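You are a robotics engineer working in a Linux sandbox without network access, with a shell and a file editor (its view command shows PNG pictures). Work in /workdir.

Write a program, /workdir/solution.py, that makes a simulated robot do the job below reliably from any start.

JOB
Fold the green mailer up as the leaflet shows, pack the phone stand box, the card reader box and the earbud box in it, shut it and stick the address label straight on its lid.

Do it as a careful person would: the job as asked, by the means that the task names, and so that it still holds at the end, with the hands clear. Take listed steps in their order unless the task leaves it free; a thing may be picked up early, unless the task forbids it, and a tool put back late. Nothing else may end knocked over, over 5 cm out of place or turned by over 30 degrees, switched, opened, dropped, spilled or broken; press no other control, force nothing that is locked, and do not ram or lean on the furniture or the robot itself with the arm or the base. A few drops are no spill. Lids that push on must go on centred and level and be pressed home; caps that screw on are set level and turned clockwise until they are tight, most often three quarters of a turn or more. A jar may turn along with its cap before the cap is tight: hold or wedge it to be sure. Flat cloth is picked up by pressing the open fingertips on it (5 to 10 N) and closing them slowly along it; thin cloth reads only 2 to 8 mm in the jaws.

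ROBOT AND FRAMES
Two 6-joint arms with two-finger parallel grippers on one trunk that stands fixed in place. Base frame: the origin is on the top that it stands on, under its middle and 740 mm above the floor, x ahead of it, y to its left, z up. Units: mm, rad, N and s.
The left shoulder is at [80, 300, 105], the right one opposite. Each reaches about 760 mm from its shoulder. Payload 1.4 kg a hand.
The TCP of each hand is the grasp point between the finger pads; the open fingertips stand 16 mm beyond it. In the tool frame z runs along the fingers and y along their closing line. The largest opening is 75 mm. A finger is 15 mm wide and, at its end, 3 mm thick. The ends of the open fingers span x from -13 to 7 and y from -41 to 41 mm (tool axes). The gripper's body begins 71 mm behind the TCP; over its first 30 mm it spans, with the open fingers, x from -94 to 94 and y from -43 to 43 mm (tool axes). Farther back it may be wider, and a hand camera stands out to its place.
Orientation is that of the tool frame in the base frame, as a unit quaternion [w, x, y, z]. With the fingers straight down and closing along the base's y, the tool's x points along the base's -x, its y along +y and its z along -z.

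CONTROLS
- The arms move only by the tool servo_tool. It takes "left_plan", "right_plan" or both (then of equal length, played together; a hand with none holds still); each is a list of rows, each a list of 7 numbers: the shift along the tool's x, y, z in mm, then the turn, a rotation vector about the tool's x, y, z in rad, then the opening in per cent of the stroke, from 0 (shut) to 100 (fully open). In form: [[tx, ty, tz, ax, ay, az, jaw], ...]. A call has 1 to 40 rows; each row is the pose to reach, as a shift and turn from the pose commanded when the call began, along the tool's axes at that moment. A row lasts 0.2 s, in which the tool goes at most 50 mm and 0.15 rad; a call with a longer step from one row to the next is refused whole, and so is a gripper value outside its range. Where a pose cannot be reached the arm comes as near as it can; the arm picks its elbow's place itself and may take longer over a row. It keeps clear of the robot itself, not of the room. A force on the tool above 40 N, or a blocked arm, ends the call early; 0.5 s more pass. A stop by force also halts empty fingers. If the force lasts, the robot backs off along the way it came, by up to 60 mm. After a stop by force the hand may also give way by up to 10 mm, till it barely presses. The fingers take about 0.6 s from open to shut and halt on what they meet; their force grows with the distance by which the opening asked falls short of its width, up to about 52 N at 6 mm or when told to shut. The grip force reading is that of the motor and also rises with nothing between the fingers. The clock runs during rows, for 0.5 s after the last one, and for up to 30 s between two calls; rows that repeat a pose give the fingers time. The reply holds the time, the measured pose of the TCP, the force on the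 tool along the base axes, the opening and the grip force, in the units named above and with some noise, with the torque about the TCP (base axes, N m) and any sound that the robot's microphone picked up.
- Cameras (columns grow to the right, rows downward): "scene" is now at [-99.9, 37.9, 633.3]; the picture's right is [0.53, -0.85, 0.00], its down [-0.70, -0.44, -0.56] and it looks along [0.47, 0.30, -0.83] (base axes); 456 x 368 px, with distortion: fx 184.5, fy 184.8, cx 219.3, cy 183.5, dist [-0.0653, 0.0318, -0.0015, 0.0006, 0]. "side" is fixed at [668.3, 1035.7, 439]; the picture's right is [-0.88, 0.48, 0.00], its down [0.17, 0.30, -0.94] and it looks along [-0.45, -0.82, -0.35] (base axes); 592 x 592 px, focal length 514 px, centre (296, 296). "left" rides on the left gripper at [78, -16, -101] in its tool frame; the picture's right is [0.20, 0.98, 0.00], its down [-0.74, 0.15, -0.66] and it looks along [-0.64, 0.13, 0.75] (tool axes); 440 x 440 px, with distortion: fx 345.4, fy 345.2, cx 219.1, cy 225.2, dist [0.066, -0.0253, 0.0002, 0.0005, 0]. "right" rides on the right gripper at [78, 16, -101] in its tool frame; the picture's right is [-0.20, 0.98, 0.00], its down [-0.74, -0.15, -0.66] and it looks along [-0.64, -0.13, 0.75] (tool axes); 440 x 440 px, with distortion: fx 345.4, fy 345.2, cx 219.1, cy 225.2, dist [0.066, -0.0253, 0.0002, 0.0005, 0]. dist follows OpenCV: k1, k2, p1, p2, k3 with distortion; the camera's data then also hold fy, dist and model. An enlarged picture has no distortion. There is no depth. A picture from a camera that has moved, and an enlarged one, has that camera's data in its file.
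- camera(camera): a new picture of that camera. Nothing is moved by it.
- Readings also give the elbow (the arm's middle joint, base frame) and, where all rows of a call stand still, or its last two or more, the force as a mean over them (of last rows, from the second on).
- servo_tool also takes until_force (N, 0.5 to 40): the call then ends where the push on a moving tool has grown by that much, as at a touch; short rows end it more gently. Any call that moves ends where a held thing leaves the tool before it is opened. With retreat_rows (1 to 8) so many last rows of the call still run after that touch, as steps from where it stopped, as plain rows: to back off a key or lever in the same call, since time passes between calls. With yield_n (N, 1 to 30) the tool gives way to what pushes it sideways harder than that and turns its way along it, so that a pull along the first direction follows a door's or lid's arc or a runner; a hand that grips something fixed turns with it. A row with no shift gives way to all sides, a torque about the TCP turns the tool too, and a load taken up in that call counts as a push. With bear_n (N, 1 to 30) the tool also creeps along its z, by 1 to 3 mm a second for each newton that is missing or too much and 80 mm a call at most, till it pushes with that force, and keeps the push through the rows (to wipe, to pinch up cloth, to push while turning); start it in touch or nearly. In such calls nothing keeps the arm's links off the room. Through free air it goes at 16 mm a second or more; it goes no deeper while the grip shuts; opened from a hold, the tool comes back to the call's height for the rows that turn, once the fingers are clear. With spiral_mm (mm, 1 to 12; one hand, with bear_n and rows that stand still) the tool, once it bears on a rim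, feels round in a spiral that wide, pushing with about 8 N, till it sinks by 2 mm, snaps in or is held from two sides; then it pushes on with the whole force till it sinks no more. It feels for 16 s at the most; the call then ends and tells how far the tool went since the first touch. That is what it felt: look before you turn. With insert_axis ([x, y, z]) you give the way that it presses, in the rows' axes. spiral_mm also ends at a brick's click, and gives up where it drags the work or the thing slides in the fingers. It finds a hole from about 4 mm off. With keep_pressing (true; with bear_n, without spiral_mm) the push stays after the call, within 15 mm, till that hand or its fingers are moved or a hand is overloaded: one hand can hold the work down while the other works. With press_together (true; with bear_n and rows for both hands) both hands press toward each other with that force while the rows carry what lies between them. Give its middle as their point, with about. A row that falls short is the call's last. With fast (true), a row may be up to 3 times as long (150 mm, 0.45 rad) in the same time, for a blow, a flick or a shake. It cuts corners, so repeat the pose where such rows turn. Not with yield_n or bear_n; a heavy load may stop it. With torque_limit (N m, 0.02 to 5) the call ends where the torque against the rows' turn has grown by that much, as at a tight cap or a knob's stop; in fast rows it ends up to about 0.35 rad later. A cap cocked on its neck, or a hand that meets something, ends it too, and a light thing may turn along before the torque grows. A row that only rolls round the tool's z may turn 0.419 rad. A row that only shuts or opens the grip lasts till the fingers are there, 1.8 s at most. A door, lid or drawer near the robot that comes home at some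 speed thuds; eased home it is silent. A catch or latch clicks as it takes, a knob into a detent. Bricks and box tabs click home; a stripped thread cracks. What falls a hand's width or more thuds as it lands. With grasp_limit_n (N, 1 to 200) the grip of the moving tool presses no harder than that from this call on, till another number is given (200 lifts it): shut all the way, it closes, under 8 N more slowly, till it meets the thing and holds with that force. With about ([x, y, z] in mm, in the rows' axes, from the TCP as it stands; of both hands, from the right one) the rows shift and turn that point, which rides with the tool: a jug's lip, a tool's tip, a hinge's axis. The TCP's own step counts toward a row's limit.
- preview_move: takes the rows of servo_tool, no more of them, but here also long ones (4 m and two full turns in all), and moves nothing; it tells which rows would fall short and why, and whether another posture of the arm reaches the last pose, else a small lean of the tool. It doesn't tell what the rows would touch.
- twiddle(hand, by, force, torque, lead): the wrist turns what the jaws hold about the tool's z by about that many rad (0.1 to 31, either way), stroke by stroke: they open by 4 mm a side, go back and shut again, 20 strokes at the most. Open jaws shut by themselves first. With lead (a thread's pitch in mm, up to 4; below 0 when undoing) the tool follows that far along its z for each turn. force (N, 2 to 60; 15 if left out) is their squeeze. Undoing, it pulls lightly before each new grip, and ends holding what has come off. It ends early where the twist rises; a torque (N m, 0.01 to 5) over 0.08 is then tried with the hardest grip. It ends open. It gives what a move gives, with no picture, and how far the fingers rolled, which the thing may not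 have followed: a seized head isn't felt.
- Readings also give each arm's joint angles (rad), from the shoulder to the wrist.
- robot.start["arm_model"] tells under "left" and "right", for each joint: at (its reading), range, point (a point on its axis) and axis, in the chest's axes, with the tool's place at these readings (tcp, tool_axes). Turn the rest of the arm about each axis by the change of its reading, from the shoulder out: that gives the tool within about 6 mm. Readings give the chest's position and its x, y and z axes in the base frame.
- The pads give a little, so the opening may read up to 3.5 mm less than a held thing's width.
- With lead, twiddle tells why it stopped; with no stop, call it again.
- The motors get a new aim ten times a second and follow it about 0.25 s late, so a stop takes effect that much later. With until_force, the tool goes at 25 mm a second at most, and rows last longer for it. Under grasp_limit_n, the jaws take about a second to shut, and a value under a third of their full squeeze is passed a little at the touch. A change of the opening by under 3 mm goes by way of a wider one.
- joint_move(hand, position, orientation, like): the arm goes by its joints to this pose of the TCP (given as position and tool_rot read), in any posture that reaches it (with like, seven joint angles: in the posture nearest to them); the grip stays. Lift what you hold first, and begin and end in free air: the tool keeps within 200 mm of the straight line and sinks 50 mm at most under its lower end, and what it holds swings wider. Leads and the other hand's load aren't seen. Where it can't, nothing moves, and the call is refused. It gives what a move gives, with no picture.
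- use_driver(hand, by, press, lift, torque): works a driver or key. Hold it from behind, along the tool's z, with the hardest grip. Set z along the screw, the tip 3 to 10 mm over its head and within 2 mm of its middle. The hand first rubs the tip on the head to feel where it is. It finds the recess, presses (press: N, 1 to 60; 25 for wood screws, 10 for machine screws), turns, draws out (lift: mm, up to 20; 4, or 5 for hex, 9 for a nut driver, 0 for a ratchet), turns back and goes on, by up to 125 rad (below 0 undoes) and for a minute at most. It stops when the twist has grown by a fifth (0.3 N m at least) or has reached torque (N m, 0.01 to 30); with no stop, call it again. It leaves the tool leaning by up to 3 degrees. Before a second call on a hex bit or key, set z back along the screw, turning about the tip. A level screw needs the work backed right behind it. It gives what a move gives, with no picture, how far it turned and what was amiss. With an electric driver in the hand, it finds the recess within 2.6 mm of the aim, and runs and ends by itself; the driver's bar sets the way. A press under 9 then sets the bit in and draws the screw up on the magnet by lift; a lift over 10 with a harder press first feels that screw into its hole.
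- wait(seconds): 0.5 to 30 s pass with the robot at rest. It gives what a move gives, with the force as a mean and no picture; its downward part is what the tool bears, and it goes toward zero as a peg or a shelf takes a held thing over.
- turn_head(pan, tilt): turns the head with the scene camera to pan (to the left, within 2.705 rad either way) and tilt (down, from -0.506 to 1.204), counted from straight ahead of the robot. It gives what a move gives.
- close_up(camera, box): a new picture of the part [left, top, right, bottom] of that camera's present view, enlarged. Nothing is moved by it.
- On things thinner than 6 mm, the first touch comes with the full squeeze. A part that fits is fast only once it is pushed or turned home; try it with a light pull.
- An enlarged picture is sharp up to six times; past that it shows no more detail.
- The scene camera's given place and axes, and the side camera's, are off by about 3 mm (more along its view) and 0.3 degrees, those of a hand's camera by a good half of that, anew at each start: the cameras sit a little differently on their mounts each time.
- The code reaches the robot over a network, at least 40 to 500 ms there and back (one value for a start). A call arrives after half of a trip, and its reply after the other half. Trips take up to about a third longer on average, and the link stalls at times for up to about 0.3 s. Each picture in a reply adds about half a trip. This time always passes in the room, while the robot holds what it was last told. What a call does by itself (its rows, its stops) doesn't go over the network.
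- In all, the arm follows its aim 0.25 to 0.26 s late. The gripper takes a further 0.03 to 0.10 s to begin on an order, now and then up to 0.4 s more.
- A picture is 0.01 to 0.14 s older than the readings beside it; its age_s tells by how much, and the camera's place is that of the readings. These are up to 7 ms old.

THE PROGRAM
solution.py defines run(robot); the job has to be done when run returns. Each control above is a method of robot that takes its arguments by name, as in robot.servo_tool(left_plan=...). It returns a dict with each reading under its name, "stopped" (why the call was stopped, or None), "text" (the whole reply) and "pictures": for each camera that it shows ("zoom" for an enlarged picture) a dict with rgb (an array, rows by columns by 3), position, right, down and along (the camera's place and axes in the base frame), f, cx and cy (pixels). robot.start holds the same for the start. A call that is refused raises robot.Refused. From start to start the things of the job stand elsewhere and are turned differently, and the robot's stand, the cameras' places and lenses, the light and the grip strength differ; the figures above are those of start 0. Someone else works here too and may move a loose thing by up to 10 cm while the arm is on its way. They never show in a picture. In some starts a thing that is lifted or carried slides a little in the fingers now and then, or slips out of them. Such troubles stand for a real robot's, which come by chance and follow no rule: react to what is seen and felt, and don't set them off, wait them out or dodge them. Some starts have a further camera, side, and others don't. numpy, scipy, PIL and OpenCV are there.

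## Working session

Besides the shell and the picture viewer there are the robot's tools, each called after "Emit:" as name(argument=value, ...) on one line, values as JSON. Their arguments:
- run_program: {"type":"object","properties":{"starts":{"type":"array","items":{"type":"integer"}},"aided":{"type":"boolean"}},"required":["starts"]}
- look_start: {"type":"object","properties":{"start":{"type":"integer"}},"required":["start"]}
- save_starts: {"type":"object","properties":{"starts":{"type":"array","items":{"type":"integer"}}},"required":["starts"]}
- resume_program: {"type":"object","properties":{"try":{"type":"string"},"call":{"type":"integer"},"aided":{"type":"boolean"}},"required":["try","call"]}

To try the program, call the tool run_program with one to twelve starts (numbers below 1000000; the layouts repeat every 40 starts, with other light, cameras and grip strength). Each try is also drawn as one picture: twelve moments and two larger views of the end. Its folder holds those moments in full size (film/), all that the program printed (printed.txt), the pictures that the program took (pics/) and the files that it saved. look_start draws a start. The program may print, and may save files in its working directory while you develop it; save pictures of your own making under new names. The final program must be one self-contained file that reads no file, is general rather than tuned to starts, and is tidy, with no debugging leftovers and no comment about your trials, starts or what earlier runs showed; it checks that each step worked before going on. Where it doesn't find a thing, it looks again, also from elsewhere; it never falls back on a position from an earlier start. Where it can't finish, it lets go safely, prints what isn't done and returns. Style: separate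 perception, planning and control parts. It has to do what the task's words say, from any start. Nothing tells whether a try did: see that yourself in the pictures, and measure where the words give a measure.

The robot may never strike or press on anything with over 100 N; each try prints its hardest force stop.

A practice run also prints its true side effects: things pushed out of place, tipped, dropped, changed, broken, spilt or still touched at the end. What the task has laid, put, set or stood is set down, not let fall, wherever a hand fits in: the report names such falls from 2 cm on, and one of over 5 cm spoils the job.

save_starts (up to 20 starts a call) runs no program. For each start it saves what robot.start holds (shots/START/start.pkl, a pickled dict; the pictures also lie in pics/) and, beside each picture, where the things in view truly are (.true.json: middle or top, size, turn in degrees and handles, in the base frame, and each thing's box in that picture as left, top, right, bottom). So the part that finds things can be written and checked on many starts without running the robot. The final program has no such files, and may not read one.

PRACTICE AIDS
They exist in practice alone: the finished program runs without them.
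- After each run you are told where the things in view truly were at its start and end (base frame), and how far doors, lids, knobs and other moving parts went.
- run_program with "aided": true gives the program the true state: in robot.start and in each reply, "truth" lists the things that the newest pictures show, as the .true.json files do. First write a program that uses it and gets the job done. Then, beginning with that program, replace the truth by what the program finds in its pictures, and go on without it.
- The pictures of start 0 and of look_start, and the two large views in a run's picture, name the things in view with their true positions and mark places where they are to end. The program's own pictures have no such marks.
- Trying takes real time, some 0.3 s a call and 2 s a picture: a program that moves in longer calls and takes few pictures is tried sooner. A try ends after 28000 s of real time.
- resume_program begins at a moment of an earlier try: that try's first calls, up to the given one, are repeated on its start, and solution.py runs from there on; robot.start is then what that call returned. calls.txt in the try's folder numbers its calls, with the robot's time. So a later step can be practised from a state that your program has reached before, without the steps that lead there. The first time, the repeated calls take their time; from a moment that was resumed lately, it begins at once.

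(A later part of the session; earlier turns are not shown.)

```bash
cd /workdir; cat dev/p0_geom.py; cat dev/p5_moves.py
```

```text
import copy

import cv2
import numpy as np
from scipy.sparse.csgraph import dijkstra
from scipy.spatial.transform import Rotation

HANDS = ("left", "right")
EX, EY, EZ = np.eye(3)


# ----------------------------------------------------------------------------
# Geometry
# ----------------------------------------------------------------------------

def unit(v):
    v = np.asarray(v, float)
    return v / np.linalg.norm(v)


def dot(a, b):
    return (a * b).sum(-1)


def rot(vector):
    """Rotation matrix of a rotation vector."""
    return cv2.Rodrigues(np.asarray(vector, float))[0]


def rotvec(R):
    return Rotation.from_matrix(R).as_rotvec()


def pose(R=np.eye(3), p=(0, 0, 0)):
    T = np.eye(4)
    T[:3, :3], T[:3, 3] = R, p
    return T


def inv(T):
    return pose(T[:3, :3].T, -T[:3, :3].T @ T[:3, 3])


def apply(T, points):
    return np.asarray(points, float) @ T[:3, :3].T + T[:3, 3]


def shift(v):
    return pose(p=v)


def turn_about(point, vector):
    """The motion that turns by a rotation vector about a point."""
    R = rot(vector)
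    return pose(R, np.asarray(point, float) - R @ np.asarray(point, float))


def flat_pose(x, y, yaw, z=0.0):
    return pose(rot(EZ * yaw), (x, y, z))


def yaw_of(T):
    return float(np.arctan2(T[1, 0], T[0, 0]))


def wrap(angle, period=2 * np.pi):
    return (angle + period / 2) % period - period / 2


def blend(A, B, t):
    return pose(A[:3, :3] @ rot(rotvec(A[:3, :3].T @ B[:3, :3]) * t), A[:3, 3] * (1 - t) + B[:3, 3] * t)


def gap(A, B):
    """Distance and angle between two poses."""
    return np.linalg.norm(A[:3, 3] - B[:3, 3]), np.linalg.norm(rotvec(A[:3, :3].T @ B[:3, :3]))


def axes(z, x=None, y=None):
    """Tool axes with the fingers along z and the tool's x or y as near as can be to the one given."""
    z = unit(z)
    if y is not None:
        x = unit(np.cross(y, z))
    y = unit(np.cross(z, x))
    return np.column_stack([np.cross(y, z), y, z])


def inside(polygon, xy):
    """Which of the points lie in the polygon."""
    a, b = polygon[:, None], np.roll(polygon, -1, 0)[:, None]
    x, y = xy[None, :, 0], xy[None, :, 1]
    spans = (a[..., 1] > y) != (b[..., 1] > y)
    rise = np.where(spans, b[..., 1] - a[..., 1], 1.0)
    return (spans & (x < a[..., 0] + (y - a[..., 1]) * (b[..., 0] - a[..., 0]) / rise)).sum(0) % 2 == 1


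# ----------------------------------------------------------------------------
# The mailer's die cut. Its frame: x towards the front wall, z up, origin under
# the floor's middle. Names end in + or - for the side of y they lie on.
# ----------------------------------------------------------------------------

CARD = 3.0
HALF_X, HALF_Y = 61.5, 103.0


class Panel:
    """A flat piece of the blank; the outline's closing edge is its crease."""

    def __init__(self, parent, pivot, axis, outline, creases=()):
        self.parent, self.axis = parent, np.array(axis, float)
        self.pivot = np.array([*pivot, CARD / 2])
        self.outline = np.array(outline, float)
        self.cuts = [(self.outline[i], self.outline[i + 1]) for i in range(len(outline) - 1) if i not in creases]


def die_cut():
    def both(half):
        return half + [(x, -y) for x, y in half[::-1]]

    def across(half):
        return half + [(-x, y) for x, y in half[::-1]]

    notch = [(126.5, 10), (122, 8.9), (118.5, 6), (116.5, 0), (118.5, -6), (122, -8.9), (126.5, -10)]
    corner = [(-285.5 - 22 * np.sin(a), 66 + 22 * np.cos(a)) for a in np.linspace(0, np.pi / 2, 5)]
    panels = {
        "floor": Panel(None, (0, 0), EZ, both([(-HALF_X, HALF_Y), (HALF_X, HALF_Y)]), creases=(0, 1, 2)),
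        "front": Panel("floor", (HALF_X, 0), -EY, [(HALF_X, 100), (126.5, 100)] + notch + [(126.5, -100), (HALF_X, -100)], (0, 9)),
        "back": Panel("floor", (-HALF_X, 0), EY, both([(-HALF_X, 100), (-128, 100)]), creases=(0, 1, 2)),
        "lid": Panel("back", (-128, 0), EY, both([(-128, 92.5), (-248.5, 92.5)]), creases=(0, 1, 2)),
        "tuck": Panel("lid", (-248.5, 0), EY, both([(-248.5, 88)] + corner)),
    }
    sides = {
        "front ear": ("front", 100, [(65.7, 100), (65.7, 155), (69, 158.5), (108, 158.5), (123, 133), (124, 100)], ()),
        "back ear": ("back", 100, [(-66, 100), (-66, 155), (-69.5, 158.5), (-110, 158.5), (-123.5, 134), (-125, 100)], ()),
        "outer": ("floor", HALF_Y, across([(63, HALF_Y), (63, 168)]), (1,)),
        "top": ("outer", 168, across([(60, 168), (60, 174.5)]), (0, 1, 2)),
        "inner": ("top", 174.5, across([(59.5, 174.5), (56.5, 240), (44, 240), (43, 243), (23, 243), (22, 240)]), (2, 3, 4, 6, 7, 8)),
        "wing": ("lid", 92.5, [(-131.5, 92.5), (-134, 104), (-143, 120), (-159, 136), (-181, 149), (-222.5, 149), (-241, 92.5)], ()),
    }
    for side, tag in ((1, "+"), (-1, "-")):
        for name, (parent, crease, outline, creases) in sides.items():
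            parent += tag if parent in sides else ""
            panels[name + tag] = Panel(parent, (0, side * crease), side * EX, [(x, side * y) for x, y in outline], creases)
    for x in (-32.5, 32.5):
        for y in (-97.5, 97.5):
            slot = np.array([(x - 13, y - 2.25), (x + 13, y - 2.25), (x + 13, y + 2.25), (x - 13, y + 2.25)])
            panels["floor"].cuts += [(slot[i], slot[i - 1]) for i in range(4)]
            SLOTS.append(slot)
    return panels


SLOTS = []
PANELS = die_cut()


def panel_poses(place, angles):
    """Each panel's pose, for the floor's pose and the creases' angles in degrees."""
    poses = {}
    for name, panel in PANELS.items():
        poses[name] = place if panel.parent is None else poses[panel.parent]
        if angles.get(name):
            poses[name] = poses[name] @ turn_about(panel.pivot, panel.axis * np.radians(angles[name]))
    return poses


# ----------------------------------------------------------------------------
# Planning, part 3: the folds as stations in the mailer's frame
# ----------------------------------------------------------------------------

SIDES = {"+": 1, "-": -1}
OVERFOLD = 151.0
PRESS = 25.0  # N with which the card is held on the table
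BITE = 17.0  # how far from a free edge a panel is pushed
# Flaps that are first lifted by a pinch: their length, and the places along the crease where an edge can be had.
FLAPS = {"front": (65.0, (-75, -50, -25, 25, 50, 75)), "inner+": (65.5, (0,)), "inner-": (65.5, (0,))}


def rest_after(angle):
    """Where a crease comes to rest after it has been bent to an angle for a moment."""
    return 5 + max(angle - 17, 0) / 1.8


def outward(name):
    """The way from a flat panel's crease to its free edge."""
    return np.cross(EZ, PANELS[name].axis)


def bearing_of(v):
    return np.degrees(np.arctan2(v[1], v[0]))


def face(name, angles, flat):
    """Where a flat place on a panel's outer face lies at these angles, and the way into the card there."""
    T = panel_poses(np.eye(4), angles)[name]
    return apply(T, (flat[0], flat[1], 0)), T[:3, 2]


def moved(poses, by):
    """The poses shifted by a vector, or each by its own."""
    poses = poses.copy()
    poses[:, :3, 3] += by
    return poses


def wall_at(angles, wall, angle):
    """The angles with a wall folded. Far over, the floor's corners bend its ears back."""
    back = -np.interp(angle, (118, 128, 149, 158), (0, 22, 45, 71))
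    return {**angles, wall: angle, **{f"{wall} ear{tag}": min(back, angles.get(f"{wall} ear{tag}", 0)) for tag in SIDES}}


def side_at(angles, tag, outer, roll):
    """The angles with an outer wall raised and its inner wall rolled over by so much in all."""
    ears = {ear: max(angles.get(ear, 0), outer) for ear in ("front ear" + tag, "back ear" + tag)}
    return {**angles, **ears, "outer" + tag: outer, "top" + tag: roll / 2, "inner" + tag: roll / 2}


def poke(name, angles, flat, short=0.0, axes_=ANY_AXES, by_edge=False, **more):
    """A station at which the shut fingertips push on a panel's outer face, or stand short of it.

    By a free edge, fingers that would not get under the panel push on that edge with their flank."""
    point, push = face(name, angles, flat)
    poses, fits = touching(axes_, point, push), axes_[:, :, 2] @ push > (-0.5 if push[2] > 0.4 else -0.2)
    if by_edge:
        edge, tip = face(name, angles, flat + BITE * outward(name)[:2])[0], tip_corners(0, 0)
        along, hinge = unit(edge - point), unit(np.cross(edge - point, push))
        flank = tip + (np.vstack([finger_points(0, side)[1] for side in (1, -1)]) - tip) * np.clip(edge[2] - 4, 6, BITE) / 21
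        ahead = np.einsum("nij,ni->nj", axes_, np.cross(axes_[:, :, 2], hinge))
        low, high = (corners[(ahead @ corners.T).argmax(1)] for corners in (tip, flank))
        ridge = np.einsum("nij,nj->ni", axes_, low - high)
        slope = np.degrees(np.arctan2(-ridge @ push, -ridge @ along))
        on_edge = poses_at(axes_, edge, high)
        on_edge[:, :3, 3] += np.outer((point - on_edge[:, :3] @ [1, 0, TIP - 8, 1]) @ hinge, hinge)
        poses = np.where((slope > 0)[:, None, None], on_edge, poses)
        fits = (slope < 80) & (slope > -130) & (np.abs(axes_[:, :, 2] @ hinge) < 0.8)
        more.setdefault("grip", (name,))
        push = unit(push - along * max(push[2] - 0.3, 0) * 1.6)
    away = unit(push * [1, 1, 0]) if push[2] > 0 and by_edge else push
    return Station(moved(poses, -short * away), 0.0, angles, touch=(name,), push=None if short else push,
                   spot=(1, 0, TIP), bias=np.where(fits, 0.0, np.inf), **more)


def pinch(name, angles, along, most):
    """Lifts a flat flap: one fingertip presses the card down by the crease, the other takes the edge round."""
    panel, u, length = PANELS[name], outward(name), FLAPS[name][0]
    opening, inner = length + 9.5, panel.pivot * [1, 1, 0] + along * panel.axis - 4.5 * u
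    lean, flip = grid(np.radians(np.arange(-24, 25, 8)), (1, -1))
    upright = np.array([rot(u * a) @ axes(-EZ, y=u * f) for a, f in zip(lean, flip)])
    flaps = (name, panel.parent, "outer+", "outer-")

    def at(roll, height, width, **more):
        turned = rot(panel.axis * np.radians(roll)) @ upright
        spots = np.c_[np.where(lean * flip > 0, -4, 6) * (lean != 0) + (lean == 0), -flip * width / 2, np.full(len(flip), TIP)]
        shape = {**angles, name: max(angles.get(name, 0), roll + 3)}
        return Station(poses_at(turned, inner + height * EZ, spots), width, shape, touch=("table", *flaps), grip=(name,), **more)

    return [at(0, 60, opening, bias=12 * lean ** 2 + (55 - most) / 4, tag="above"), at(0, 14, opening, keep=True, tag="near"),
            at(-6, 8, opening, keep=True), at(0, CARD, opening, keep=True, tag="down", press=PRESS)] + \
        [at(roll, CARD, length + 4, keep=True, tag="lift", press=PRESS) for roll in np.linspace(0, most, 6)[1:]]


def by_wall(angles, states):
    """Takes the front wall between the fingers and leads the mailer through some states, each a tag, a place and angles."""
    along, lean, flip = grid(np.arange(-75, 76, 25), np.radians(np.arange(-48, 49, 12)), (1, -1))
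    turned = np.array([rot(EX * a) @ axes(-EZ, y=EX * f) for a, f in zip(lean, flip)])
    poses = poses_at(turned, np.c_[np.full(len(lean), HALF_X), along, np.full(len(lean), 28)], (0, 0, TIP))
    held = Station(poses, CARD, {**angles, "front": 90}, grip=("front", "front ear+", "front ear-"))

    def astride(shape, **more):
        wide = np.clip(24 + 66 * np.cos(np.radians(shape["front"])), 30, FULL)
        at = moved(poses, (wide / 2 - 9 - 6 * (shape["front"] > 75)) * EX - 6 * (shape["front"] < 60) * EZ)
        return held.like(at, opening=wide, angles=shape, tag="astride", **more), held.like(moved(at, 55 * EZ), opening=wide, angles=shape, tag="above", **more)

    stations = [*astride(angles)[::-1], held.like(poses, tag="grip")]
    stations[0].keep, stations[0].bias = False, 3 * lean ** 2 + np.abs(along) / 100
    for tag, place, shape in states:
        T = turn_about(PANELS["front"].pivot, PANELS["front"].axis * np.radians(shape["front"] - 90))
        stations.append(held.like(T @ poses, place=place, angles=shape, tag=tag, touch=("table",)))
    return stations + list(astride({**shape, "front": 90 if states[0][0] == "over" else max(angles["front"], 45)}, place=place))


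def slide_by_wall(angles, start, goal):
    distance, turn = gap(start, goal)
    count = 1 + int(max(distance / 50, turn / 0.2))
    return by_wall(angles, [("slide", blend(start, goal, (i + 1) / count), {**angles, "front": 90}) for i in range(count)])


def bend_front(angles, place, most):
    states = [("over", place, wall_at(angles, "front", a)) for a in np.linspace(90, most, 5)[1:]]
    return by_wall(angles, states + [("upright", place, {**angles, "front": 90, "front ear+": -18, "front ear-": -18})])


def crease_back(angles, place, most):
    """Tips the floor up round the back crease, and sets it down again with the back wall at the angle it has kept."""
    def tipped(tag, angle, back):
        T = place @ turn_about(PANELS["back"].pivot, -PANELS["back"].axis * np.radians(angle))
        return tag, T, {**angles, "back": back, "front": 90 - min(angle / 4, 12)}

    rest = rest_after(most)
    return by_wall(angles, [tipped("up", a, a) for a in np.linspace(0, most, 7)[1:]] + [tipped("down", a, rest) for a in np.linspace(rest, 0, 4)])


def push_by_edge(name, along, shapes):
    """Pushes a lifted flap through some shapes."""
    flat = (PANELS[name].pivot + along * PANELS[name].axis + (FLAPS[name][0] - BITE) * outward(name))[:2]
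    near = poke(name, shapes[0], flat, short=12, by_edge=True, grip=(), tag="near")
    return drawn_back(near, 40) + [poke(name, shape, flat, by_edge=True) for shape in shapes]


def curl_side(angles, tag):
    first = np.array([angles.get("outer" + tag, 0), angles.get("top" + tag, 0) + angles.get("inner" + tag, 0)])
    shapes = [side_at(angles, tag, *each) for each in np.linspace(first, (82, max(90, first[1] + 45)), 9)]
    return push_by_edge("inner" + tag, 0, [angles] + shapes[1:])


def drawn_back(station, by):
    """A station and, before it, the same tool poses drawn back along the fingers."""
    first = station.like(moved(station.poses, -by * station.poses[:, :3, 2]), bias=station.bias, keep=False, tag="above")
    return [first, station.like(station.poses, tag=station.tag)]


def fold_back(angles, along, reach):
    """Folds the creased back wall far over by pushing on the lid just beyond its crease; the lid leads a little."""
    contact, first, name = (-reach, along), angles["back"], "lid" if reach > 128 else "back"
    stations = drawn_back(poke(name, angles, contact, short=8, tag="near"), 50)
    for a in np.linspace(first, OVERFOLD, 2 + int((OVERFOLD - first) / 12)):
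        lead = min(0.22 * min(a - first, 9 + 0.46 * a), 2.1 * (OVERFOLD - a))
        stations.append(poke(name, {**wall_at(angles, "back", a), "lid": lead * (name == "lid")}, contact))
    return stations


def fold_ear(angles, name, goal=140.0):
    flat = (93.5 * (1 if "front" in name else -1), 142 * SIDES[name[-1]])
    first = angles.get(name, 0)
    stations = [poke(name, angles, flat, short=14, tag="near")]
    return stations + [poke(name, {**angles, name: a}, flat) for a in np.linspace(first, goal, 2 + int((goal - first) / 22))]


def roll_side(angles, tag, side):
    """One fingertip rolls the inner wall over and down while the other comes to back the outer wall."""
    name, s = "inner" + tag, SIDES[tag]
    lean, x = grid(np.radians(np.arange(-32, 33, 8)), (-14, 0, 14))
    walls = (name, "top" + tag, "outer" + tag, "front ear" + tag, "back ear" + tag)
    first = angles.get("outer" + tag, 0), angles.get("top" + tag, 0) + angles.get(name, 0)

    def at(outer, roll, tilt, short=0.0, **more):
        shape = side_at(angles, tag, outer, roll)
        tilt = np.radians(tilt)
        across = s * np.cos(tilt) * EY - np.sin(tilt) * EZ
        point, push = face(name, shape, (0, s * 222))
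        back, back_push = face("outer" + tag, shape, (0, s * 150))
        opening = min(FULL, (back - point) @ back_push / (across @ back_push) + np.interp(roll, (60, 125, 180), (14, 3, 0)))
        turned = np.array([rot(across * s * a) @ axes(np.cross(across, s * EX), y=-side * across) for a in lean])
        corners = finger_points(opening, side)[0]
        poses = touching(turned, point - short * push, push, opening, side)
        return Station(moved(poses, np.outer(x, EX)), opening, shape, touch=walls, grip=walls if roll > 115 else (),
                       push=None if short else push, spot=corners.mean(0), **more)

    stations = [at(*first, 55, short=16, bias=4 * lean ** 2 + np.abs(x) / 14, tag="near")]
    for share, tilt in ((0, 55), (0.33, 48), (0.67, 40), (1, 32)):
        stations.append(at(first[0] + (88 - first[0]) * share, first[1] + (100 - first[1]) * share, tilt, keep=True))
    stations += [at(90, roll, tilt, keep=True) for roll, tilt in ((118, 22), (135, 14), (150, 8), (165, 3))]
    stations.append(at(90, 180, 0, keep=True, tag="squeeze"))
    last = stations[-1]
    return stations + [last.like(last.poses, opening=26.0, tag="open"), last.like(moved(last.poses, 24 * EZ + 12 * EX), opening=26.0, tag="off")]


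def transfer(angles, size, source, targets, height):
    """Takes a box across its width from one pose to one of some others, all in the mailer's frame."""
    turn, lean, target = grid(np.arange(4) if size[0] < 60 else (0, 2), np.radians(np.arange(-45, 46, 15)), np.arange(len(targets)))
    grips = poses_at(np.array([rot(EZ * t * np.pi / 2) @ rot(EY * a) @ axes(-EZ, y=EY) for t, a in zip(turn, lean)]),
                     np.outer(4 + 6 * np.abs(lean), EZ), (1, 0, TIP))
    taken, put = source @ grips, np.array(targets)[target] @ grips
    wide, snug = min(size[1] + 22, FULL), size[1] + 9
    return [Station(moved(taken, 45 * EZ), wide, angles, bias=5 * lean ** 2 + target * 0.02, tag="above")] + [
        Station(poses, opening, angles, touch=("table",), keep=True, tag=tag) for poses, opening, tag in (
            (taken, wide, "take"), (moved(taken, height * EZ), size[1], "lifted"), (moved(put, height * EZ), size[1], "over"),
            (moved(put, 30 * EZ), size[1], "near"), (put, snug, "put"), (moved(put, 35 * EZ), snug, "off"))]


HOLD_AXES = all_axes((90, 77, 64, 51, 40))[::2]


def hold_down(places, during):
    """Presses the card down with the shut fingers at one of some places, the first being liked best, during another hand's stations."""
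    poses = np.vstack([touching(HOLD_AXES, np.array([x, y, CARD]), -EZ) for x, y in places])
    bias = 3 * (1 + poses[:, 2, 2]) + np.repeat(np.arange(len(places)), len(HOLD_AXES)) * 0.5
    x, y = places[0]
    under = "back" if x < -HALF_X else "floor" if abs(y) < HALF_Y else "outer+" if y > 0 else "outer-"
    picked = sorted({0, *np.linspace(len(during) // 2, len(during) - 1, 4).astype(int)})
    stations = []
    for each in (during[i] for i in picked[::-1]):
        stations.append(Station(panel_poses(np.eye(4), each.angles)[under] @ poses, 0.0, each.angles, touch=(under, "table"), bias=0.0 if stations else bias, keep=bool(stations), tag="down", press=PRESS))
        stations[-1].place = each.place
    return stations + [stations[-1].like(moved(poses, 14 * EZ), tag="near")]


class Plan:
    """Which hand works along which stations, and where the other holds the mailer."""

    def __init__(self, cost, hand, stations, holder=None):
        self.cost, self.hand, self.stations, self.holder = cost, hand, stations, holder


def other(hand):
    return HANDS[1 - HANDS.index(hand)]


def side_of(room, hand):
    """On which side of the mailer a hand works when the arms do not cross."""
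    return np.sign(room.kins[hand].side * room.place[1, 1])


def plan_move(room, variants, holds=None):
    """The best of some variants of a move, each a list of stations, with either hand; None if there is none.

    holds(stations) gives the stations of the hand that keeps the mailer still meanwhile."""
    found = []
    for hand in HANDS:
        for stations in variants(side_of(room, hand)):
            cost = room.chain(hand, stations)
            if np.isfinite(cost):
                found.append(Plan(cost, hand, stations))
    best = None
    for plan in sorted(found, key=lambda p: p.cost)[:5]:
        if best is not None and plan.cost > best.cost - 0.5:
            break
        if holds is not None:
            plan.holder = holds(plan.stations, side_of(room, plan.hand))
            plan.cost += 0.5 * room.chain(other(plan.hand), plan.holder, [room.sweep(plan.hand, plan.stations)])
        if plan.cost < (np.inf if best is None else best.cost):
            best = plan
    return best


def work_side(stations):
    """On which side of the mailer's middle line a move ends."""
    return 1 if apply(stations[-1].pose, (0, 0, TIP))[1] > 0 else -1


def plan_pinch(room, angles, name):
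    for most in (55, 46, 38, 30):
        plan = plan_move(room, lambda side: [pinch(name, angles, along, most) for along in FLAPS[name][1]])
        if plan:
            return plan
    return None


def plan_fold_back(room, angles):
    """The lid sweeps over the floor, so the other hand holds the flat side wall next to the push."""
    def holds(stations, side):
        return hold_down([(x, -side * y) for y in (120, 135, 150, 162) for x in (10, 30)], stations)
    return plan_move(room, lambda side: [fold_back(angles, -side * along, reach) for along in (78, 45) for reach in (115, 146)], holds)


def plan_bend_front(room, angles):
    for most in (153, 149, 145):
        plan = plan_move(room, lambda side: [bend_front(angles, room.place, most)])
        if plan:
            return plan
    return None


def plan_crease_back(room, angles):
    def holds(stations, side):
        s = -work_side(stations)
        return hold_down([(x, y * s) for x in (-82, -90) for y in (50, 80)], [each for each in stations if each.tag in ("grip", "up")])

    for most in (104, 96, 88, 80):
        plan = plan_move(room, lambda side: [crease_back(angles, room.place, most)], holds)
        if plan:
            return plan
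    return None


def plan_ear(room, angles, name):
    s = SIDES[name[-1]]
    return plan_move(room, lambda side: [fold_ear(angles, name)],
                     lambda stations, side: hold_down([(0, 0), (0, -30 * s), (20, -30 * s), (0, -60 * s), (20, -60 * s)], stations))


def plan_side(room, angles, tag, variants):
    s = SIDES[tag]
    return plan_move(room, variants, lambda stations, side: hold_down([(0, 10 * s), (0, -20 * s), (15, -20 * s), (0, -45 * s), (15, -45 * s), (10, -70 * s)], stations))


def plan_curl(room, angles, tag):
    return plan_side(room, angles, tag, lambda side: [curl_side(angles, tag)])


def plan_roll(room, angles, tag):
    return plan_side(room, angles, tag, lambda side: [roll_side(angles, tag, finger) for finger in (1, -1)])


def plan_slide(room, angles, goal):
    for share in (1, 0.7, 0.45, 0.25):
        plan = plan_move(room, lambda side: [slide_by_wall(angles, room.place, blend(room.place, goal, share))])
        if plan:
            return plan
    return None


def plan_transfer(room, angles, name, targets, height=40.0):
    """Plans to put a box down at one of some poses in the base frame."""
    box, back = room.things[name], inv(room.place)

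    def variants(side):
        stations = transfer(angles, box.size, back @ box.pose, [back @ T for T in targets], height)
        stations[3].swing = np.inf
        return [stations]
    return plan_move(Room(room.kins, room.place, {n: s for n, s in room.things.items() if n != name}), variants)


def lookouts(room, angles, hand, mount, aims, distances, rng, balls=(), count=400):
    """True joint angles, well clear of everything, at which a hand's camera looks down at one of some points."""
    turned = ANY_AXES[rng.integers(len(ANY_AXES), size=5 * count)]
    sight = unit(mount[:3, :3] @ [0, -0.25, 1])
    turned = turned[(turned @ sight)[:, 2] < -0.6][:count]
    spots = mount[:3, 3] + rng.uniform(*distances, (len(turned), 1)) * sight
    T = poses_at(turned, np.asarray(aims)[rng.integers(len(aims), size=len(turned))], spots)
    kin = room.kins[hand]
    q = kin.solve(T)[0]
    q = q[(kin.slack(T) > 0.1) & (np.abs(q[:, 4] - np.pi / 2) < 1.1) & (T[:, 2, 3] > 110)]
    if not len(q):
        return q
    centres = arm_balls(kin, q, FULL)
    return q[np.minimum(clearance(centres, room.solids(angles), balls), own_clearance(kin, centres)) >= FAR - 1]


def blank_points(place, angles):
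    return np.vstack([apply(T, np.c_[PANELS[name].outline, np.zeros(len(PANELS[name].outline))]) for name, T in panel_poses(place, angles).items()])


def distance_to_blank(xy, places):
    """How far some points lie from the flat blank at the nearest of some places."""
    points = np.c_[xy, np.zeros(len(xy))]
    return np.min([((apply(inv(place), points)[:, :2] @ FAN) - extents).max(1) for place in places for extents in CardShape.extents.values()], 0)


def parking(room, ground, name, places):
    """Poses on bare table where a box is out of the way of a blank at some places."""
    box, xy = room.things[name], np.column_stack(grid(np.arange(75, 700, 25), np.arange(-750, 751, 25)))
    away = distance_to_blank(xy, places) - box.radius
    free = np.min([np.linalg.norm(xy - thing.middle[:2], axis=1) - thing.radius for thing in room.things.values() if thing is not box], 0, initial=1e3)
    reach = np.min([np.abs(np.linalg.norm(xy - kin.base[:2], axis=1) - 300) for kin in room.kins.values()], 0)
    cost = np.linalg.norm(xy - box.middle[:2], axis=1) / 400 + 4 * np.exp(-away / 35) + (reach / 130) ** 4
    cost[(ground.room_at(xy) < box.radius + 5) | (free < box.radius + 25) | (away < 20)] = np.inf
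    return [flat_pose(*xy[i], yaw) for i in np.argsort(cost)[:30:3] if np.isfinite(cost[i]) for yaw in np.arange(4) * np.pi / 4]
```

```bash
cd /workdir; cat dev/p4_plan.py
```

```text
# ----------------------------------------------------------------------------
# Planning, part 1: what is in the way. Things are prisms, the robot is balls.
# ----------------------------------------------------------------------------

FAR = 25.0  # clearances are not told apart beyond this


class Solid:
    """A convex outline drawn out along the z of a pose."""

    def __init__(self, T, outline, low, high):
        self.pose, self.outline, self.low, self.high = T, np.asarray(outline, float), low, high
        self.back = inv(T).astype(np.float32)
        self.extents = (self.outline @ FAN).max(0).astype(np.float32)
        self.middle = apply(T, [*self.outline.mean(0), (low + high) / 2])
        self.radius = np.hypot(np.linalg.norm(self.outline - self.outline.mean(0), axis=1).max(), (high - low) / 2)

    @property
    def corners(self):
        return apply(self.pose, [(*xy, z) for xy in self.outline for z in (self.low, self.high)])

    def clearance(self, centres, radii):
        """Which balls come near, and how near."""
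        rise = np.abs(centres @ self.back[2, :3] + (self.back[2, 3] - (self.low + self.high) / 2)) - (self.high - self.low) / 2
        near = np.flatnonzero(rise - radii < FAR)
        rise = rise[near]
        aside = ((centres[near] @ self.back[:2, :3].T + self.back[:2, 3]) @ FAN - self.extents).max(1)
        return near, np.where((rise > 0) & (aside > 0), np.hypot(rise, aside), np.maximum(rise, aside)) - radii[near]


def rectangle(length, width):
    return np.array([(1, 1), (-1, 1), (-1, -1), (1, -1)]) * [length / 2, width / 2]


class Box(Solid):
    """A box of a length, width and height that stands on the plane of its pose."""

    def __init__(self, T, size):
        super().__init__(T, rectangle(*size[:2]), 0, size[2])
        self.size = size


def card_solids(place, angles):
    return {name: Solid(T, PANELS[name].outline, 0, CARD) for name, T in panel_poses(place, angles).items()}


def card_balls(place, angles):
    """Rows of centre and radius that cover the mailer roughly."""
    solids = card_solids(place, angles).values()
    return np.array([(*(solid.middle + (corner - solid.middle) * t), 22) for solid in solids for corner in solid.corners[::2] for t in (0.3, 0.9)])


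def hand_balls():
    """Rows of x, y, z in the tool frame with the jaws shut, radius, and the side of the finger that carries the ball."""
    balls = []
    for side in (1, -1):
        corners = finger_points(0, side).reshape(len(FINGER), 4, 3)
        for z in (TIP, 8, 0, -8, -16, -24, -33, -42, -51):
            section = np.array([[np.interp(-z, -FINGER[:, 0], corners[:, i, k]) for k in range(3)] for i in range(4)])
            points = section if z > -10 else [*section, section[[0, 2]].mean(0), section[[1, 3]].mean(0)]
            balls += [(*p, 0, side) for p in points]
        balls += [(x, side * 13, -58, 14, side) for x in (-82, -57, -31, -5)]
    balls += [(x, y, -68, 14, 0) for x in (-85, -57, -31, -5) for y in (-31, 0, 31)]
    balls += [(-44, 0, z, 34, 0) for z in (-100, -130, -160)] + [(-82, 0, -88, 22, 0)]
    return np.array(balls, float)


HAND = hand_balls()
ARM_RADII = np.array([20, 7, 7, 7, 7, 35, 35, 32, 36, 34, 34, 34, 34, 38, 46, 38, 38, 38, 40])
TIP_RANGE = np.r_[TIP - HAND[:, 2], np.full(len(ARM_RADII), 120.0)]
# Balls are blown up the more, the farther they are from the fingertips, for the doubt in their place.
RADII = (np.r_[HAND[:, 3], ARM_RADII] + np.clip(TIP_RANGE / 25, 0, 4)).astype(np.float32)
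IS_TIP = TIP_RANGE < 10
IS_FINGER = np.r_[HAND[:, 4] != 0, np.zeros(len(ARM_RADII), bool)] & (TIP_RANGE < 62)
COARSE = np.flatnonzero((RADII > 6) | (TIP_RANGE == 0) | (TIP_RANGE == 24) | (TIP_RANGE == 49))
POLE = np.array([(0, 0, 20, 48), (0, 0, 65, 38)] + [(-155 * t, 0, 100 + 430 * t, 24) for t in np.linspace(0, 1, 16)]
                + [(-160, 0, 570, 25), (-150, 0, 630, 75)], float)


def arm_balls(kin, q, opening):
    """Centres of the balls of hand and arm, for true joint angles."""
    T, places, turns = kin.chain(q)
    local = HAND[:, :3] + np.outer(HAND[:, 4], EY) * opening / 2
    camera = np.array([84, -17 * kin.side, -108])
    local = np.vstack([local, camera, np.linspace((56, -13 * kin.side, -109), (2, -5 * kin.side, -110), 4)])
    hand = local @ np.swapaxes(T[..., :3, :3], -1, -2) + T[..., None, :3, 3]
    shoulder, elbow, wrist, centre = (places[..., i, :] for i in range(1, 5))
    under = -kin.side * turns[..., 4, :]
    fore = (wrist - elbow) / np.hypot(kin.FORE, kin.CRANK)
    crank = elbow + 58 * np.cross(fore, turns[..., 2, :]) + 25 * fore
    links = [centre - 55 * under, centre - 85 * under, (wrist + centre) / 2 - 35 * under, wrist]
    links += [wrist + (crank - wrist) * t for t in (0.2, 0.4, 0.6, 0.8, 1.0)] + [elbow]
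    links += [elbow + (shoulder - elbow) * t for t in (0.25, 0.5, 0.75, 1.0)]
    return np.concatenate([hand, np.stack(links, -2)], -2).astype(np.float32)


def coarse(centres):
    """Rows of centre and radius that stand for an arm, in one pose or many, as an obstacle."""
    centres = centres[..., COARSE, :]
    return np.c_[centres.reshape(-1, 3), np.broadcast_to(np.maximum(RADII[COARSE], 10), centres.shape[:-1]).ravel()]


def clearance(centres, solids, balls=(), touch=(), grip=()):
    """The least clearance of each of some arm poses from the table, solids and balls.

    The fingertips may touch what is named in `touch`, the whole fingers what is named in `grip`."""
    count = len(centres)
    flat, radii = centres.reshape(-1, 3), np.tile(RADII, count)
    least = np.minimum(flat[:, 2] - radii, FAR)
    if "table" in touch:
        least[np.tile(IS_TIP, count)] = FAR
    low, high = flat.min(0) - 60, flat.max(0) + 60
    for name, solid in solids.items():
        if np.linalg.norm(np.clip(solid.middle, low, high) - solid.middle) < solid.radius:
            near, free = solid.clearance(flat, radii)
            if name in touch or name in grip:
                free[(IS_FINGER if name in grip else IS_TIP)[near % len(RADII)]] = FAR
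            least[near] = np.minimum(least[near], free)
    least = least.reshape(count, -1).min(1)
    balls = np.vstack([POLE, *balls]).astype(np.float32)
    balls = balls[np.linalg.norm(np.clip(balls[:, :3], low, high) - balls[:, :3], axis=1) < balls[:, 3]]
    some = np.flatnonzero(least > -FAR)
    if len(balls) and len(some):
        mine = centres[some][:, COARSE].reshape(-1, 3)
        square = (mine ** 2).sum(1)[:, None] + (balls[:, :3] ** 2).sum(1) - 2 * mine @ balls[:, :3].T
        free = (np.sqrt(np.maximum(square, 0)) - balls[:, 3]).min(1).reshape(len(some), -1) - np.maximum(RADII[COARSE], 10)
        least[some] = np.minimum(least[some], free.min(1))
    return least


def load_clearance(T, load, solids, balls=()):
    """The least clearance of some points of the tool frame, in each of some tool poses."""
    points = (load @ np.swapaxes(T[:, :3, :3], 1, 2) + T[:, None, :3, 3]).reshape(-1, 3).astype(np.float32)
    balls = np.vstack([POLE, *balls])
    least = np.minimum(points[:, 2], (np.linalg.norm(points[:, None] - balls[:, :3], axis=2) - balls[:, 3]).min(1))
    for solid in solids.values():
        near, free = solid.clearance(points, np.zeros(len(points)))
        least[near] = np.minimum(least[near], free)
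    return np.minimum(least.reshape(len(T), -1).min(1), FAR)


def own_clearance(kin, centres):
    """How far each hand pose keeps from its own arm's foot plate and upper arm."""
    mine = COARSE[COARSE < len(HAND) + 7]
    plate = np.float32([(kin.base[0] + 5, kin.base[1] + y, 20) for y in np.linspace(-130, 130, 7)])
    column = np.concatenate([centres[:, -4:], np.broadcast_to(plate, (len(centres), *plate.shape))], 1)
    distance = np.linalg.norm(centres[:, mine, None] - column[:, None], axis=-1) - np.float32([42, 42, 42, 62] + [44] * len(plate))
    return (distance.min(2) - RADII[mine]).min(1)


# ----------------------------------------------------------------------------
# Planning, part 2: choosing tool poses and ways through free air
# ----------------------------------------------------------------------------

def tool_axes(bearing, dip, roll=0.0):
    """Tool axes for fingers that point along a bearing and dip under the level, all in degrees.

    With no roll the camera is uppermost and the jaws close levelly; at 90 they close in the upright plane."""
    a, b, c = (np.radians(v)[..., None] for v in np.broadcast_arrays(*map(np.float64, (bearing, dip, roll))))
    ahead = np.cos(a) * EX + np.sin(a) * EY
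    z, up = np.cos(b) * ahead - np.sin(b) * EZ, np.sin(b) * ahead + np.cos(b) * EZ
    x = np.cos(c) * up + np.sin(c) * np.cross(z, up)
    return np.stack([x, np.cross(z, x), z], -1).reshape(-1, 3, 3)


def grid(*values):
    return [v.ravel() for v in np.meshgrid(*values, indexing="ij")]


def all_axes(dips):
    """Tool axes spread evenly over all bearings and rolls."""
    bearings = [np.linspace(0, 360, max(1, int(26 * np.cos(np.radians(dip)))), endpoint=False) for dip in dips]
    return np.vstack([tool_axes(*grid(b, dip, np.arange(0, 360, 18))) for b, dip in zip(bearings, dips)])


ANY_AXES = all_axes((90, 77, 64, 51, 38, 25, 12))


def poses_at(axes_, point, spot):
    """The tool poses with these axes that put a spot of the tool at a point."""
    T = np.zeros((len(axes_), 4, 4))
    T[:, :3, :3], T[:, 3, 3] = axes_, 1
    T[:, :3, 3] = point - (axes_ @ np.asarray(spot, float)[..., None])[..., 0]
    return T


def tip_corners(opening, side):
    """Corners of one fingertip, or with side 0 of both."""
    return np.vstack([finger_points(opening, s)[0] for s in ((side,) if side else (1, -1))])


def touching(axes_, point, push, opening=0.0, side=0):
    """The tool poses in which a fingertip, pushing along a direction, just meets a face at a point."""
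    corners = tip_corners(opening, side)
    lead = ((push @ axes_) @ (corners - corners.mean(0)).T).max(1)
    return poses_at(axes_, point - lead[:, None] * push, corners.mean(0))


class Station:
    """One stop of a move: the tool poses to choose from, in the mailer's frame, and what holds there."""

    def __init__(self, poses, opening, angles, touch=(), grip=(), push=None, spot=(0, 0, TIP), bias=0.0, tag=None, keep=False, press=0.0):
        self.poses, self.opening, self.angles = poses, opening, angles
        self.touch, self.grip, self.push, self.spot, self.tag = touch, grip, push, np.array(spot, float), tag
        self.bias = np.broadcast_to(bias, len(poses))
        self.keep = keep  # the choice made at the station before holds here too
        self.place = None  # where the mailer lies by then, if it is moved
        self.press = press  # how hard the fingertips are pressed down
        self.swing = 1.2  # how far a joint may turn on the way here
        self.pose = None

    def like(self, poses, **changes):
        other = Station(poses, self.opening, self.angles, self.touch, self.grip, None, self.spot, keep=True)
        other.__dict__.update(changes)
        return other


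class Room:
    """The arms' models, the mailer's place and the other things, as a plan sees them."""

    def __init__(self, kins, place, things):
        self.kins, self.place, self.things = kins, place, things
        self.caution = 0.0  # how much more room the hands leave their own arms

    def solids(self, angles, place=None):
        return {**self.things, **card_solids(self.place if place is None else place, angles)}

    def place_at(self, station):
        return self.place if station.place is None else station.place

    def rate(self, hand, station, which, balls=()):
        """The cost of some of a station's poses, endless where they cannot be taken, and their joint angles."""
        kin, T = self.kins[hand], self.place_at(station) @ station.poses[which]
        q, slack = kin.solve(T)[0], kin.slack(T)
        cost = np.full(len(T), np.inf)
        ok = np.flatnonzero((slack > 0.04) & (np.abs(q[:, 4] - np.pi / 2) < 1.35) & np.isfinite(station.bias[which]))
        if len(ok):
            centres = arm_balls(kin, q[ok], station.opening)
            free = clearance(centres, self.solids(station.angles, station.place), balls, station.touch, station.grip)
            if station.press:
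                centres = arm_balls(kin, q[ok] + kin.yielding(q[ok], -station.press * EZ, station.spot), station.opening)
            free = np.minimum(free, own_clearance(kin, centres) - self.caution)
            cost[ok] = np.where(free > 0, 3 * np.exp(-np.maximum(free, 0) / 5), np.inf) + 2 * np.exp(-slack[ok] / 0.08) + station.bias[which][ok]
        return cost, q

    def chain(self, hand, stations, balls=(), turn=0.42):
        """Picks one pose at each station so that the tool turns little between them. Returns the cost."""
        trail, which, total, q = [], None, None, None
        for before, station in zip([None] + stations, stations):
            if before is None:
                which, origin = np.arange(len(station.poses)), None
                total, q = self.rate(hand, station, which, balls)
            elif station.keep:
                cost, q_now = self.rate(hand, station, which, balls)
                origin, total, q = np.arange(len(which)), total + np.where(np.abs(q_now - q).max(1) < station.swing, cost, np.inf), q_now
            else:
                a, b = before.poses[which, :3, :3].reshape(-1, 9), station.poses[:, :3, :3].reshape(-1, 9)
                apart = np.sqrt(np.maximum(3 - a @ b.T, 0))
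                which = np.flatnonzero(apart.min(0) < turn)
                cost, q_now = self.rate(hand, station, which, balls)
                which, cost, q_now = (v[np.isfinite(cost)] for v in (which, cost, q_now))
                apart = apart[:, which]
                jump = np.abs(q[:, None, 3:] - q_now[None, :, 3:]).max(2)
                ways = np.where((apart < turn) & (jump < 0.8), total[:, None] + 6 * apart ** 2 + 2 * jump ** 2, np.inf)
                origin, total, q = ways.argmin(0), ways.min(0) + cost, q_now
            best = np.argsort(total)[:250]
            best = best[np.isfinite(total[best])]
            if not len(best):
                self.stuck, self.trail = len(trail), trail
                return np.inf
            which, total, q = which[best], total[best], q[best]
            trail.append((which, None if origin is None else origin[best]))
        at = 0
        for station, (which, origin) in zip(stations[::-1], trail[::-1]):
            station.pose = station.poses[which[at]]
            at = None if origin is None else origin[at]
        return total[0] / len(stations)

    def sweep(self, hand, stations):
        """The balls that an arm passes through at its chosen poses."""
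        kin = self.kins[hand]
        return np.vstack([coarse(arm_balls(kin, kin.solve(self.place_at(s) @ s.pose)[0], s.opening)) for s in stations])


def route(kin, start, goal, openings, solids, balls, rng, load=None):
    """True joint angles and jaw openings to pass through from start to goal in free air, or None.

    The load is points of what the hand carries, in the tool frame."""
    swings = np.array([450, 450, 400, 300, 220, 130])

    def free(q, opening):
        centres = arm_balls(kin, q, opening)
        least = np.minimum(clearance(centres, solids, balls), own_clearance(kin, centres))
        return least if load is None else np.minimum(least, load_clearance(kin.forward(q), load, solids, balls))

    def raised(q):
        T = kin.forward(q)
        moves = ((30, 0), (0, 30), (60, 0), (0, 60), (40, 60), (110, 0), (90, 70), (200, 0))
        swung = [q + np.eye(6)[0] * turn for turn in (-0.9, -0.45, 0.45, 0.9)]
        return [kin.solve(shift(up * EZ - back * T[:3, 2]) @ T)[0] for up, back in moves] + swung

    def clear(j, i):
        q = np.linspace(nodes[i], nodes[j], 2 + int(np.abs(nodes[i] - nodes[j]) @ swings / 22))
        wanted = np.full(len(q), 14.0)
        for end in (0, 1):
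            wanted = np.minimum(wanted, at_ends[end] - 1.5 + np.abs(q - nodes[end]) @ swings / 25)
        return all((free(q, opening) >= wanted).all() for opening in {jaw(i), jaw(j)})

    def jaw(node):
        return openings[0] if node == 0 or 2 <= node < 14 else openings[1]

    nodes = np.array([start, goal])
    at_ends, verdicts = [free(nodes[[end]], openings[end])[0] for end in (0, 1)], {}
    for extra in (0, 25, 80, 150):
        if extra:
            more = start + (goal - start) * np.clip(rng.uniform(-0.3, 1.3, (extra, 1)), 0, 1)
            more += rng.uniform(0.3, 1.3, (extra, 1)) * (rng.normal(0, 1, (extra, 6)) * [.45, .35, .35, .5, .5, .6] - [0, .3, .1, 0, 0, 0])
            more = np.vstack([raised(start), raised(goal), more]) if extra == 25 else more
            more = np.clip(more, kin.low + 0.06, kin.high - 0.06)
            more[:, 4] = np.clip(more[:, 4], 0.25, np.pi - 0.25)
            nodes = np.vstack([nodes, more[(free(more, openings[1]) > 14) | (np.arange(len(more)) < 24 * (extra == 25))]])
        length = np.linalg.norm((nodes[:, None] - nodes) * [2, 2, 2, 1, 1, 0.7], axis=2) + 0.15
        for _ in range(80):
            for (i, j), good in verdicts.items():
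                if not good:
                    length[i, j] = length[j, i] = np.inf
            before = dijkstra(length, indices=0, return_predecessors=True)[1]
            if before[1] < 0:
                break
            way = [1]
            while way[-1]:
                way.append(before[way[-1]])
            for edge in zip(way, way[1:]):
                if edge not in verdicts:
                    verdicts[edge] = clear(*edge)
                if not verdicts[edge]:
                    break
            else:
                return [(nodes[node], jaw(node)) for node in way[-2::-1]]
    return None
```

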